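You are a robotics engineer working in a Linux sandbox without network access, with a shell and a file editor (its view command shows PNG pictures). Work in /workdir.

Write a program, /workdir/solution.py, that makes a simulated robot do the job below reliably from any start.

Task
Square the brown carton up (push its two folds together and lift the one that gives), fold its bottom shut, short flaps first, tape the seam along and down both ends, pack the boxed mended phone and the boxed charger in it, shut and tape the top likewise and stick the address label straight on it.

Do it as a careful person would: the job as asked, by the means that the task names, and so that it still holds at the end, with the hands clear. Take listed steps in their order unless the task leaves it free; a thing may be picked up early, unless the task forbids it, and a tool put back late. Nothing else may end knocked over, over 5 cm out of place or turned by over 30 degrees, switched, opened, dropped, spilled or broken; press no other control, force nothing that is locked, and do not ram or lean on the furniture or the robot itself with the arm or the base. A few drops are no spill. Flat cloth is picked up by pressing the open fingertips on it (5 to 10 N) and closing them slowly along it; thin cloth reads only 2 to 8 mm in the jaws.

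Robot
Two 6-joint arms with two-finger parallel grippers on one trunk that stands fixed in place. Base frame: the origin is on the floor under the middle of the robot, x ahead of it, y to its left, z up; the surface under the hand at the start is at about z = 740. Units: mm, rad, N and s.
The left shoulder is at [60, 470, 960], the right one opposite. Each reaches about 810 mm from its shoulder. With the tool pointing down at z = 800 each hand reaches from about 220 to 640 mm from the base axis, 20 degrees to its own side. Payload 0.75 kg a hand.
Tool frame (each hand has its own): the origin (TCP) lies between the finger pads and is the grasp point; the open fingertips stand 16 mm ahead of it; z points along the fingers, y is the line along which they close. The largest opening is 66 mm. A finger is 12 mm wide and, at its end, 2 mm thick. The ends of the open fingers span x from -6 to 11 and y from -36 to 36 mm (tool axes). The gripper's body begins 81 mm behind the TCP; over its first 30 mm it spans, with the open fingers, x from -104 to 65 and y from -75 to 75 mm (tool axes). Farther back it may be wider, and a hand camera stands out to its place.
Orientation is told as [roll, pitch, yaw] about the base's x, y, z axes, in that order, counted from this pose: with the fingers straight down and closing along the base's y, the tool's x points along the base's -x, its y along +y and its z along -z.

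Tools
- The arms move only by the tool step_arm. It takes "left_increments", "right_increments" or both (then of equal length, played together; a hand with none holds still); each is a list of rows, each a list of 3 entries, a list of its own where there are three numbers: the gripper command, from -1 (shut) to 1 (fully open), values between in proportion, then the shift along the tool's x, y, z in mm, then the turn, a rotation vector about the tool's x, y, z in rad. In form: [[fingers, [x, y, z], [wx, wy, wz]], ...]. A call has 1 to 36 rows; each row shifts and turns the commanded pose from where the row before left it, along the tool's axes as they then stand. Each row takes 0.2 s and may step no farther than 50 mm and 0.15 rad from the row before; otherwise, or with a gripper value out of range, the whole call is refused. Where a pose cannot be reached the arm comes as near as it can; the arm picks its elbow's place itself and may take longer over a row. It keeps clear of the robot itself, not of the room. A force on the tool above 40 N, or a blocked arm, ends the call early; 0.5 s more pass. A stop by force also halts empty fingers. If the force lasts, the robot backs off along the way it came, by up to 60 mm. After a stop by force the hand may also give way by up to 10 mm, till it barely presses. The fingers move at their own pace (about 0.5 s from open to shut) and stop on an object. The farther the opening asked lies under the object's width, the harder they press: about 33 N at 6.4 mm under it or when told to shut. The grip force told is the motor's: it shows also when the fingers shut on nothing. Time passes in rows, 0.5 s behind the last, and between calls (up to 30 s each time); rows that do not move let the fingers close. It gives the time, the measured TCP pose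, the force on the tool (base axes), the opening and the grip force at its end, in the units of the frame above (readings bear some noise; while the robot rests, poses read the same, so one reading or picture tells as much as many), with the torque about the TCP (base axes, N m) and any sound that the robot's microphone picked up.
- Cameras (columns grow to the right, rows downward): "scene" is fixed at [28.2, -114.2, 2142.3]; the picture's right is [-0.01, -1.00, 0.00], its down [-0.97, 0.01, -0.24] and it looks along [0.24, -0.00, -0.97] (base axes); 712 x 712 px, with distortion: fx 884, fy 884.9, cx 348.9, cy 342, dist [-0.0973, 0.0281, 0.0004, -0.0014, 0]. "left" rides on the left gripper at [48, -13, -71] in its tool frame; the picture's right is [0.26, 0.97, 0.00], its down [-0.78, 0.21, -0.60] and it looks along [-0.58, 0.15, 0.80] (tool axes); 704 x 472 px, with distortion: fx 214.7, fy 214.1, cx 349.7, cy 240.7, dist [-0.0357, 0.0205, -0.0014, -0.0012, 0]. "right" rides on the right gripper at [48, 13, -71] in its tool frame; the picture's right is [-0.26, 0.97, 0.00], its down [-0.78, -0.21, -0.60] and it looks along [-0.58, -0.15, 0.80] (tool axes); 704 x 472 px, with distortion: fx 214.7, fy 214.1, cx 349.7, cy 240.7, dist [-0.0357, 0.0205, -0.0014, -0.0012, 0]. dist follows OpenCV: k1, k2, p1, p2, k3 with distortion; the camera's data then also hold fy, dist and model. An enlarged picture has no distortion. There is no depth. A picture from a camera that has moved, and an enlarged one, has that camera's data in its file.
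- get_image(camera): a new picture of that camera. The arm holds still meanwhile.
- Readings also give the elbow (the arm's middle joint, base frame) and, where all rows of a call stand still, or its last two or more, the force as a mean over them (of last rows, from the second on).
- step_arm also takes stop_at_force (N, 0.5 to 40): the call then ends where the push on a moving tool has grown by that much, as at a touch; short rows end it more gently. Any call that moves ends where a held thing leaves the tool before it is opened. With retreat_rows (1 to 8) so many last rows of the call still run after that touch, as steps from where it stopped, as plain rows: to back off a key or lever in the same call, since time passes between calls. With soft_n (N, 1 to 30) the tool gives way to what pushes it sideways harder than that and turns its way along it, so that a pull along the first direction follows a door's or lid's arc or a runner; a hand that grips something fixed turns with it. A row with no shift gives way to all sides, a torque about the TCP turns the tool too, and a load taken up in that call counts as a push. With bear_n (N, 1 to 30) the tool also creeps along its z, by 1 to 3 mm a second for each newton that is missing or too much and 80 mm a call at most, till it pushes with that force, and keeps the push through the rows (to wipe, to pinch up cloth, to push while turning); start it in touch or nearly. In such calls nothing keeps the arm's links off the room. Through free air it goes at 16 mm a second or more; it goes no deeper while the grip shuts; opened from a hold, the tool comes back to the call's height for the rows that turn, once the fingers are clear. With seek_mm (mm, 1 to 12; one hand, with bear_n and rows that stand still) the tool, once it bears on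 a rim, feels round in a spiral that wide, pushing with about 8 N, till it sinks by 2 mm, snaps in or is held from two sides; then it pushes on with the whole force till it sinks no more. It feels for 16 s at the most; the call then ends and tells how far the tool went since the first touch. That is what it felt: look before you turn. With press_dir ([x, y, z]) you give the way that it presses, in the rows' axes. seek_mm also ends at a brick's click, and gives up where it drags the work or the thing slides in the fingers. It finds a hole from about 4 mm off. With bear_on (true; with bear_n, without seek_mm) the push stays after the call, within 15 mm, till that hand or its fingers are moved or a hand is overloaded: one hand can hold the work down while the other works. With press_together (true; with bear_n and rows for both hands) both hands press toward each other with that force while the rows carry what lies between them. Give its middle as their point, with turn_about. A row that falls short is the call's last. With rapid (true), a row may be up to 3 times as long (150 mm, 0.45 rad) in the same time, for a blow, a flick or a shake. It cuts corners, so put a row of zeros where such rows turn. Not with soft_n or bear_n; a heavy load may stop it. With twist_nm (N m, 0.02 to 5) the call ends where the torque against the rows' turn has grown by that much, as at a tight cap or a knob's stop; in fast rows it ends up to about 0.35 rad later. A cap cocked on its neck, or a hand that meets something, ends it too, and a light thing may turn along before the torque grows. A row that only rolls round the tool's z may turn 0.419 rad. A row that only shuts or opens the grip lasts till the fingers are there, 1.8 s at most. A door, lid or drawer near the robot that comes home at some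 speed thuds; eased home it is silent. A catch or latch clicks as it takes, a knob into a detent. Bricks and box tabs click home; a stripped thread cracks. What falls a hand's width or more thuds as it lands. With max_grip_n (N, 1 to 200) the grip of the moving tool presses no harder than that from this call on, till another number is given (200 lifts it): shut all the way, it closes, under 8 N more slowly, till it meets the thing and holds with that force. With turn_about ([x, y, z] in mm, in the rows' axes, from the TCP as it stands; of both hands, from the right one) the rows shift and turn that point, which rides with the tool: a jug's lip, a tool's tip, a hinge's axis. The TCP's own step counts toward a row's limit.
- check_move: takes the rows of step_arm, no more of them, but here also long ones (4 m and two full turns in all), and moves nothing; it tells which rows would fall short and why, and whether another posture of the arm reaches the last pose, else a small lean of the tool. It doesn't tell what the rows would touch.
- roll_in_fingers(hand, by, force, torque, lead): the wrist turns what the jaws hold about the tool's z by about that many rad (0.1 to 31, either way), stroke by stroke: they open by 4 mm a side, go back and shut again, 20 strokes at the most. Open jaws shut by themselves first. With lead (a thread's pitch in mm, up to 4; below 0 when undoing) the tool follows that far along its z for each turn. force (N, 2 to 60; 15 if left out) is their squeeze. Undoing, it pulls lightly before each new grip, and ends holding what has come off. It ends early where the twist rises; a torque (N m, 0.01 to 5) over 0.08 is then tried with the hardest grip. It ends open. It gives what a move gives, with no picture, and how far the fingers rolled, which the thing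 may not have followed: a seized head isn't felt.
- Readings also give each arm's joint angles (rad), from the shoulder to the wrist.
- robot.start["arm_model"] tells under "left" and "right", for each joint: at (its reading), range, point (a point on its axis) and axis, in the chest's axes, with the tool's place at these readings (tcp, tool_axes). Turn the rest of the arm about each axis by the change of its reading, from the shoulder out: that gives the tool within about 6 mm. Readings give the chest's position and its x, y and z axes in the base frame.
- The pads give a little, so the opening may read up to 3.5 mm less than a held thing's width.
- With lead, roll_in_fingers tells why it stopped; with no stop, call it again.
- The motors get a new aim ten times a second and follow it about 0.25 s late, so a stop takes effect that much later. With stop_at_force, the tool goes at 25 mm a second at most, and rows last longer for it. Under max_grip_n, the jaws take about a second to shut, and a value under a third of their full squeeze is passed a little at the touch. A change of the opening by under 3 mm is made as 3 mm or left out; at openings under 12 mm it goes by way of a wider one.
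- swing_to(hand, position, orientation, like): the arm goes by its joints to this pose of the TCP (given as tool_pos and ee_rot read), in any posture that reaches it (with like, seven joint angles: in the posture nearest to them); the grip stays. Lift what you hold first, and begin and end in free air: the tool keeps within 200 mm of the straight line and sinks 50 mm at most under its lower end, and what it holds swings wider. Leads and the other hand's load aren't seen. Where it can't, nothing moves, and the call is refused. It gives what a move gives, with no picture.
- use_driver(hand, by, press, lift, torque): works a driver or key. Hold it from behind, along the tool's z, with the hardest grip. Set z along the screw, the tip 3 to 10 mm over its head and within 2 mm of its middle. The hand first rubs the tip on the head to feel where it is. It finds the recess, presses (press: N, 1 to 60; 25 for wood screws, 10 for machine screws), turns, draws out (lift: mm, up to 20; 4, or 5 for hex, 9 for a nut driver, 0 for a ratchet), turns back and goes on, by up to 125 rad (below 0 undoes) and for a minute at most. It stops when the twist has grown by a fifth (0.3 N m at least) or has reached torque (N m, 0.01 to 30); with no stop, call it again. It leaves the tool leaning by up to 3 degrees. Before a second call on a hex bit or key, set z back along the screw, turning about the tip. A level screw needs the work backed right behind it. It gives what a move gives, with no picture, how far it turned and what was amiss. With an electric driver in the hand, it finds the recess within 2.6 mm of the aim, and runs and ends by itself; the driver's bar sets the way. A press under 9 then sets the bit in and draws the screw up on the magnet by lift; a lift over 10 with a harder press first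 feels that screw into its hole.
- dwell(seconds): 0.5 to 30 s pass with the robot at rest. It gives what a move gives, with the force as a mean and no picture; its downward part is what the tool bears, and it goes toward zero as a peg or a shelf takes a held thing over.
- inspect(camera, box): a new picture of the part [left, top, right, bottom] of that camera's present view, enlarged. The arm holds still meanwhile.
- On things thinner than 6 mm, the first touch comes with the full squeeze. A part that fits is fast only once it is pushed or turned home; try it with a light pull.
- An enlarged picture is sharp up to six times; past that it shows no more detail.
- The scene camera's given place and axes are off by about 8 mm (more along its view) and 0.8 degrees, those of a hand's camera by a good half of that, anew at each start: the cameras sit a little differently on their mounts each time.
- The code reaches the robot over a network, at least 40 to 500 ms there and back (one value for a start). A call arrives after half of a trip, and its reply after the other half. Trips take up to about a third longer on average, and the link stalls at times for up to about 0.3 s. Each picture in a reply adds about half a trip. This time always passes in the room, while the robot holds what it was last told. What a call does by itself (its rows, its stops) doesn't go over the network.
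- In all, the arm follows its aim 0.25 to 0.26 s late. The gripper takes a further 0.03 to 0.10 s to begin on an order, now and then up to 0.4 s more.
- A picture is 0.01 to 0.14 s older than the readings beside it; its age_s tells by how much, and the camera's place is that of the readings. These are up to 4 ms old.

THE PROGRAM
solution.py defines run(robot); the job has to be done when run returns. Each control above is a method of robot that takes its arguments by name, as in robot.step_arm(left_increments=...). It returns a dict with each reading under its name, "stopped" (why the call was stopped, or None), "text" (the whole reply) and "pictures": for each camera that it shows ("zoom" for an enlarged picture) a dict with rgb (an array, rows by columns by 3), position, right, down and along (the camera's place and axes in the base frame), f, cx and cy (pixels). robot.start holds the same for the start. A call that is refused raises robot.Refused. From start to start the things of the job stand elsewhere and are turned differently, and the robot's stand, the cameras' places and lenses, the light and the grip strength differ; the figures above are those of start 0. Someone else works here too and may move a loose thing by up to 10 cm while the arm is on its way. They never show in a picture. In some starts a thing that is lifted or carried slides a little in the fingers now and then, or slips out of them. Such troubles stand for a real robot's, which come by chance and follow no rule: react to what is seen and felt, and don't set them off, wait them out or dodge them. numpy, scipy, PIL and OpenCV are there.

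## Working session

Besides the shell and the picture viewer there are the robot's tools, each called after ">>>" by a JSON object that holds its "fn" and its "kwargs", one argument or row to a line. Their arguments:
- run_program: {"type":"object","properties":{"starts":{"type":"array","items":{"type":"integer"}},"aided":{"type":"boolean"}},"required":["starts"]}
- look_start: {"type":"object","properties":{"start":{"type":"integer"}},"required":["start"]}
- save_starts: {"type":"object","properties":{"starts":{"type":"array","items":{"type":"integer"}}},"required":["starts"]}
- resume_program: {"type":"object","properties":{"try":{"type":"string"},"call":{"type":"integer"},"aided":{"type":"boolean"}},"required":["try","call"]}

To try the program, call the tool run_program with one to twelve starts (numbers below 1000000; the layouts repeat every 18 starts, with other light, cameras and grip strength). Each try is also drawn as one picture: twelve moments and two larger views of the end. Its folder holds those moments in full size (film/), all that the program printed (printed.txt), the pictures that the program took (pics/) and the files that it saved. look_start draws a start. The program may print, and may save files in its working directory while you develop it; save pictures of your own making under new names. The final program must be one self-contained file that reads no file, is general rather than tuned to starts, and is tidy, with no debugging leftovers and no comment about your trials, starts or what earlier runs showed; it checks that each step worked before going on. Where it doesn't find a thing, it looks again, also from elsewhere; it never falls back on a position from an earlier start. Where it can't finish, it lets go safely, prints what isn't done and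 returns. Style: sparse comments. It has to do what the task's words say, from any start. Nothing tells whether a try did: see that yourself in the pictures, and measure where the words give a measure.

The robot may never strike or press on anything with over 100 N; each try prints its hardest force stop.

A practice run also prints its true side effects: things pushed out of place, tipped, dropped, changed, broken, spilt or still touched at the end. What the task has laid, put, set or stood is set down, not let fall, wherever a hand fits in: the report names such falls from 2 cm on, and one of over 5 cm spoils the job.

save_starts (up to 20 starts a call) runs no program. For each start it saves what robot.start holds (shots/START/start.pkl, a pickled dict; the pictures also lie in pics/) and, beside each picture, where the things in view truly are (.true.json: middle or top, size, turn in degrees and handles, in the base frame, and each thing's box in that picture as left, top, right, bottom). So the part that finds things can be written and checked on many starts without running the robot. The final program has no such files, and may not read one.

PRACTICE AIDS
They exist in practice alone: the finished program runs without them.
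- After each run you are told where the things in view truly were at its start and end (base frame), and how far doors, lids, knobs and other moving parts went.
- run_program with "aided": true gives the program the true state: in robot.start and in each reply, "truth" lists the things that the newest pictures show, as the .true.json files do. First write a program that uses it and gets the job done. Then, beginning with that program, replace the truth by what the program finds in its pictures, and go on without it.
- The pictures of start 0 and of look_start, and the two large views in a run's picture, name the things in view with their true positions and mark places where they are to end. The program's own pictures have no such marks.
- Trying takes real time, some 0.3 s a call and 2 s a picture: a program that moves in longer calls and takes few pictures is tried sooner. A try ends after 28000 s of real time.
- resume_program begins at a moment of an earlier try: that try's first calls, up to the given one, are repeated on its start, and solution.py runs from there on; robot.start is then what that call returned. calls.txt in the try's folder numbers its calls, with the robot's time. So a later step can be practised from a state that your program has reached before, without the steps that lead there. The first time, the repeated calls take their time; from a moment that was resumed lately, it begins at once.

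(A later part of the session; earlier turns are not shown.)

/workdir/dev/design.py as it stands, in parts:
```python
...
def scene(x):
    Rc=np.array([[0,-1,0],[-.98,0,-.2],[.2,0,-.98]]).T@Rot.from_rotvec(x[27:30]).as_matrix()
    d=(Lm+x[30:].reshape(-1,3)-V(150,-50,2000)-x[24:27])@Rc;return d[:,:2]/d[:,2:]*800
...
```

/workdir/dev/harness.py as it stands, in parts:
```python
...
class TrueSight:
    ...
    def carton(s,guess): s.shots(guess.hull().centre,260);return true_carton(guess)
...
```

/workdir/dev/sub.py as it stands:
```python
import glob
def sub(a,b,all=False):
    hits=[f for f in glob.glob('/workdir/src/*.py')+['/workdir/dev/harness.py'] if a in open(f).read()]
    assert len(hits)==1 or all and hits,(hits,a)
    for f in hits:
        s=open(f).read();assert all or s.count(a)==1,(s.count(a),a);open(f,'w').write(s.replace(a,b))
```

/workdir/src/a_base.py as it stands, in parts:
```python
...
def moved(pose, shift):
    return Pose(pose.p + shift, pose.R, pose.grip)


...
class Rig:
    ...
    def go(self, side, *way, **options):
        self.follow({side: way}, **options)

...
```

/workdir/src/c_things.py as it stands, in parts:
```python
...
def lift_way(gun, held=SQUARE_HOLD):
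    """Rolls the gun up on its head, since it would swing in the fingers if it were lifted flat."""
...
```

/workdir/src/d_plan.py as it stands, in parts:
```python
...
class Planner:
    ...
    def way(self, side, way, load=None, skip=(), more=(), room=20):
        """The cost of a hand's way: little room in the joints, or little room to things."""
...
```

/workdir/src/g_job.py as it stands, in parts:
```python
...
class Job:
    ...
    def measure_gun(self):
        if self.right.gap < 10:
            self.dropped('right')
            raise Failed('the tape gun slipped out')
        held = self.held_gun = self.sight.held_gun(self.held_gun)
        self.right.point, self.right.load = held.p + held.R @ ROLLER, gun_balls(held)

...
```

```bash
cd /workdir && grep -v SEE runs/074*/log.txt | sed -n 20,100p | cut -c1-90 | sed 's/ step//'
```

```text
215 3 t441 r[567 -129 1076] e[1 2 0] F[-6 -2 -4] Ty0.04 g21.8  
217 gun in hand [-4 -1 1] [-0 1 -0]
218 3 t444 r[553 -131 1053] e[0 1 1] F[11 3 -5] Ty0.07 g21.8  
219 gun in hand [-4 -1 1] [-0 1 -0]
220 3 t445 r[546 -132 1054] e[1 1 1] F[10 2 -5] Ty0.01 g21.8  
221 2 t446 r[542 -131 1053] e[2 1 -0] F[10 2 -5] Ty-0.37 g21.8  
222 1 t446 r[542 -131 1053] e[4 1 -1] F[4 0 -5] Ty-0.61 g22.3  
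223 1 t447 r[541 -131 1055] e[4 1 1] F[-4 -1 -4] Ty-0.64 g23.2  
224 1 t448 r[541 -130 1051] e[5 1 -4] F[-4 -1 -4] Ty-0.72 g24.4 rip 
225 1 t449 r[542 -131 1051] e[7 0 -5] F[-2 -2 -3] Ty-0.83 g25.5  
226 1 t450 r[543 -132 1051] e[9 -0 -6] F[2 -1 -3] Ty-0.95 g26.7  
227 1 t450 r[543 -133 1051] e[11 -1 -8] F[1 -1 -3] Ty-1.13 g27.8  
228 4 t452 r[543 -133 1069] e[9 -2 -5] F[10 0 -6] Ty-0.86 g28.1  
229 4 t453 r[544 -133 1084] e[9 -1 -6] F[5 -0 -8] Ty-0.89 g28.1 rip 
230 3 t454 r[543 -133 1096] e[9 -1 -6] F[5 0 -8] Ty-0.87 g28.1 rip 
231 4 t456 r[547 -132 1093] e[1 -1 -3] F[-8 -2 -5] Ty-0.05 g23.5  
232 4 t457 r[548 -132 1109] e[0 -1 2] F[-0 0 -7] Ty0.09 g21.8  
233 4 t458 r[548 -133 1131] e[0 -1 2] F[-1 1 -7] Ty0.10 g21.8  
234 4 t460 r[526 -133 1130] e[0 -0 1] F[10 3 -5] Ty0.07 g21.8  
235 gun in hand [-13 -3 1] [0 1 0]
236 2 t461 r[525 -133 1126] e[-1 -3 -2] F[2 1 1] Ty0.12 g21.8  
237 1 t462 r[526 -134 1125] e[-1 -1 -0] F[2 0 5] Ty0.19 g21.8 rip 
238 4 t463 r[506 -135 1125] e[0 -1 -0] F[8 2 3] Ty0.14 g21.8 rip 
239 1 t464 r[501 -135 1125] e[-0 -1 -0] F[8 2 3] Ty0.16 g21.8  
240 4 t465 r[479 -135 1126] e[0 1 -0] F[8 1 3] Ty0.12 g21.8 rip 
241 1 t466 r[473 -135 1126] e[0 0 -0] F[8 2 2] Ty0.12 g21.8  
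242 4 t467 r[452 -136 1126] e[2 1 -0] F[7 1 3] Ty0.10 g21.8 rip 
243 1 t468 r[447 -136 1126] e[2 1 -0] F[8 0 2] Ty0.11 g21.8  
244 24 t473 l[358 -69 935] e[-2 1 1] F[5 -3 20] Ty-0.32 g65.8 rip 
245 1 t474 r[445 -136 1126] e[-1 1 0] F[5 1 2] Ty0.17 g21.8  
246 4 t476 r[423 -136 1127] e[2 1 -0] F[6 1 2] Ty0.05 g21.8  
247 3 t477 r[407 -138 1128] e[2 -0 -0] F[7 2 3] Ty0.02 g21.8 rip 
248 4 t478 r[383 -139 1128] e[3 -0 -0] F[7 1 2] Ty-0.01 g21.8  
249 3 t480 r[365 -139 1128] e[2 -0 -0] F[6 1 3] Ty-0.08 g21.8 rip 
250 4 t481 r[343 -140 1128] e[3 0 -0] F[6 2 3] Ty-0.12 g21.8 rip 
251 2 t482 r[333 -140 1127] e[3 -0 -0] F[6 0 1] Ty-0.11 g21.8  
252 4 t483 r[310 -141 1126] e[3 -1 -0] F[5 1 2] Ty-0.11 g21.8 rip 
253 2 t484 r[301 -142 1126] e[5 -1 -0] F[5 4 2] Ty-0.15 g21.8 rip 
254 4 t486 r[278 -143 1125] e[4 -1 -0] F[6 1 2] Ty-0.12 g21.8  
255 2 t486 r[267 -143 1125] e[4 -2 0] F[6 2 2] Ty-0.14 g21.8 rip 
256 4 t488 r[246 -144 1124] e[4 -2 -0] F[4 2 2] Ty-0.21 g21.8 rip 
257 1 t489 r[241 -144 1123] e[3 -3 -0] F[5 2 2] Ty-0.16 g21.8  
258 4 t490 r[227 -145 1126] e[-2 -0 2] F[5 2 -4] Ty0.19 g21.8  
259 4 t491 r[209 -145 1120] e[-1 0 3] F[6 3 -3] Ty0.26 g21.8  
260 4 t493 r[190 -146 1113] e[-1 -0 2] F[6 2 -4] Ty0.24 g21.8  
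261 4 t494 r[172 -146 1107] e[-1 1 2] F[5 3 -4] Ty0.25 g21.8  
262 4 t496 r[153 -146 1101] e[-3 1 2] F[6 4 -4] Ty0.26 g21.8  
263 4 t497 r[139 -147 1090] e[-2 1 2] F[4 5 -4] Ty0.28 g21.8  
264 4 t498 r[126 -147 1072] e[-3 0 -3] F[1 -1 -2] Ty0.29 g21.8  
265 4 t500 r[111 -147 1061] e[-3 1 -1] F[2 -0 -1] Ty0.29 g21.8  
266 4 t501 r[99 -147 1047] e[-2 1 -2] F[-1 -1 -1] Ty0.32 g21.8  
267 1 t502 r[95 -147 1043] e[-2 1 -2] F[1 -0 0] Ty0.28 g21.8  
268 3 t503 r[92 -147 1022] e[-2 1 -2] F[2 0 -0] Ty0.31 g21.8  
269 gun in hand [-10 -1 -1] [-0 0 -0]
270 3 t504 r[102 -145 1020] e[-2 1 -1] F[-2 -4 -2] Ty0.35 g21.8  
271 2 t505 r[105 -143 1022] e[-2 4 -0] F[-7 -4 -1] Ty0.50 g21.8  
272 1 t506 r[105 -142 1023] e[-3 4 -2] F[-4 -2 -2] Ty0.64 g22.6 rip 
273 1 t507 r[105 -142 1023] e[-3 5 -2] F[-4 -2 -2] Ty0.70 g23.5  
274 1 t508 r[105 -142 1022] e[-4 4 -5] F[-5 0 -1] Ty0.86 g24.4  
275 1 t509 r[104 -142 1022] e[-5 5 -8] F[-6 -1 -3] Ty1.03 g25.5 rip 
276 4 t510 r[109 -144 1011] e[-6 3 -4] F[-9 -5 -1] Ty0.81 g25.5  
277 3 t511 r[117 -143 1008] e[-6 6 -3] F[-10 -4 1] Ty0.86 g25.5 rip 
278 2 t512 r[133 -143 1022] e[-5 3 -1] F[-5 1 -9] Ty0.84 g25.8  
279 1 t513 r[144 -142 1031] e[-5 3 0] F[-3 0 -11] Ty0.91 g25.8  
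280 1 t514 r[155 -142 1039] e[-5 3 1] F[-6 1 -6] Ty0.96 g25.8  
281 1 t514 r[166 -142 1047] e[-6 4 2] F[-4 0 -8] Ty0.91 g25.8 snap 
282 4 t516 r[152 -143 1047] e[-2 2 1] F[4 3 -7] Ty0.24 g25.8  
283 4 t517 r[142 -144 1078] e[-1 1 5] F[2 -0 -9] Ty0.31 g25.8  
284 4 t518 r[139 -144 1114] e[-0 1 5] F[2 0 -8] Ty0.27 g25.8  
285 2 t520 r[136 -144 1131] e[-1 1 4] F[2 1 -8] Ty0.22 g25.8  
286 gun in hand [-14 23 0] [-0 0 -15]
287 6 t521 l[361 -70 973] e[1 0 -2] F[-1 0 -4] Ty-0.07 g65.8  
288 27 t527 l[225 574 1144] e[-0 1 2] F[2 1 3] Ty-0.15 g65.8  
290 4 t530 r[206 -199 1168] e[-2 1 4] F[0 2 -8] Ty0.24 g24.4  
291 4 t531 r[312 -239 1172] e[-3 1 -0] F[-5 -0 -7] Ty0.21 g24.4  
292 4 t532 r[401 -332 1163] e[-3 0 -1] F[-5 1 -5] Ty0.17 g24.4  
293 1 t533 r[417 -362 1158] e[-3 1 -1] F[-5 2 -6] Ty0.15 g24.4  
294 2 t534 r[417 -363 1118] e[-2 0 -1] F[2 1 -1] Ty0.19 g24.4  
296 gun in hand [-15 17 2] [-0 0 -11]
297 4 t536 r[401 -380 1086] e[-4 1 -2] F[2 0 -3] Ty0.20 g24.4  
298 4 t538 r[381 -401 1039] e[-5 1 -3] F[2 1 -3] Ty0.27 g24.4  
```

```bash
cd /workdir && python3 - <<'E'
import sys;sys.path.insert(0,'dev')
from sub import sub
sub("np.arange(0, 29, 4)","np.arange(0, 28, 3)")
sub("self.carton.v > 0.95","self.carton.v > 0.92")
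sub('''        rig.go('right', *way[4:], step=12)
        rig.fingers''','''        rig.go('right', *way[4:], step=12)
        self.measure_gun()
        rig.go('right', lift_way(self.gun_home, self.held_gun)[0], step=5, twist=0.05)
        rig.fingers''')
sub("        rig.go('right', moved(way[-1], Z * 90))","        rig.go('right', moved(self.right.aim, Z * 90))")
E
ls shots | tr '\n' ' '; cat dev/load.py dev/layouts.py | head -50; ls shots/0 shots/0/pics; python3 - <<'E'
import cv2,numpy as np,glob
ims=[cv2.resize(cv2.imread(glob.glob(f'/workdir/shots/{k}/pics/*scene.png')[0])[:520],(330,241),interpolation=cv2.INTER_AREA) for k in range(18)]+[np.zeros((241,330,3),np.uint8)]*2
for k,i in enumerate(ims[:18]): cv2.putText(i,str(k),(3,235),0,.6,(0,255,255),2)
cv2.imwrite('/workdir/pics/m.png',np.vstack([np.hstack(ims[i:i+5]) for i in range(0,20,5)]))
E
```

```text
0 1 10 11 12 13 14 15 16 17 2 3 4 5 6 7 8 9 import glob,pickle,sys,time,os
for f in sorted(glob.glob('/workdir/src/*.py')): exec(compile(open(f).read(),f,'exec'))
np.set_printoptions(precision=1,suppress=True,linewidth=200)
def mkview(d): v=View.__new__(View);v.__dict__.update(d);return v
def survey(path):
    V,err,T=pickle.load(open(path,'rb'));return [mkview(d) for d in V],err,T
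def save(ims,cols,name='m',k=1):
    ims=[cv2.cvtColor(i.astype(np.uint8),cv2.COLOR_GRAY2RGB) if i.ndim==2 else i.astype(np.uint8) for i in ims]
    h,w=max(i.shape[0] for i in ims),max(i.shape[1] for i in ims);o=np.zeros((h*-(-len(ims)//cols),w*cols,3),np.uint8)
    for i,im in enumerate(ims): o[i//cols*h:,i%cols*w:][:im.shape[0],:im.shape[1]]=im
    cv2.imwrite(f'/workdir/pics/{name}.png',cv2.resize(o,None,fx=k,fy=k,interpolation=cv2.INTER_AREA)[...,::-1])
exec(open('/workdir/dev/load.py').read())
import json
def truth0(s):
    T={}
    for f in sorted(glob.glob(f'/workdir/shots/{s}/pics/*.true.json')):
        t=json.load(open(f))
        for x in (t if isinstance(t,list) else t.get('things',t)): T[x['name']]=x
    return T
LEAF={0:(647,-265,-84),1:(662,-332,-97),2:(640,-92,-89),3:(777,-137,-90),4:(673,-162,-90),5:(605,-293,-91),11:(697,-210,-90),12:(660,-280,-89),13:(580,-105,-90),15:(712,-155,-93)}
def leaflet_box(x,y,az):
    R=turn(Z,az)@turn(Y,36);return Box(vec(x,y,TABLE)+R[:,2]*164+R[:,0]*20,R,vec(24,212,166))
def layout(s):
    T=truth0(s);g=vec(*T['red tape gun']['centre']) if 'red tape gun' in T else vec(*T['grey caddy']['centre'])+vec(3,-911,5)
    c=T.get('brown carton',{'centre':[478,-113,742],'yaw':-112});Q=turn(Z,10)
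    if 'leaflet' in T: t=T['leaflet'];x,y,_=vec(*t['centre'])-heading(t['yaw']+90)*96;lf=(x,y,t['yaw'])
    else: lf=LEAF[s]
    t=T['address label'];label=Frame(vec(*t['centre']),turn(Z,t['yaw']+90))
    items={k:Box(vec(*T[n]['centre']),turn(Z,T[n]['yaw']),ITEMS[k]/2) for k,n in (('charger','boxed charger'),('phone','boxed mended phone'))}
    caddy=flat_box(g[0]-3,g[1]+911,0,270,225,790);front=g[0]-190
    return Layout(Lying(*c['centre'][:2],c['yaw'],2),items,Frame(g-Q@GUN_MIDDLE,Q),label,dict(feeder=feeder_box(label),leaflet=leaflet_box(lf[0],lf[1],lf[2]+90)),front,
        lambda pts:pts[:,0].min()>front-5 and gaps_to([caddy],pts*vec(1,1,0,1)+vec(0,0,760,0))[0]>5)
class R0: arm={s:Arm(s) for s in SIDES}
for a in R0.arm.values(): a.aim=Pose(ZERO,DOWN,1.0)
if __name__=='__main__':
  for s in map(int,sys.argv[1:]) if sys.argv[1:] else range(18):
    L=layout(s);P=Planner(R0,L);t=time.time();S,items=P.arrange();P.boxes.update(items)
    o=f'{s:2d} g{(L.gun.p+L.gun.R@GUN_MIDDLE)[:2].astype(int)} '+' '.join(f'{k.x:.0f},{k.y:.0f},{k.az:.0f}' for k in S)+' |'+' '.join(f'{st(*[S[n] for n in nd]):.0f}' for st,*nd in P.stages())
    for k in items:
        if items[k] is not L.items[k]: o+=f' {k[0]}{items[k].centre[:2].astype(int)}{azimuth(items[k].R[:,0]):.0f}'
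    print(o,f'{time.time()-t:.0f}s')
shots/0:
pics
start.pkl

shots/0/pics:
000_left.json
000_left.png
000_left.true.json
000_right.json
000_right.png
000_right.true.json
000_scene.json
000_scene.png
000_scene.true.json
```

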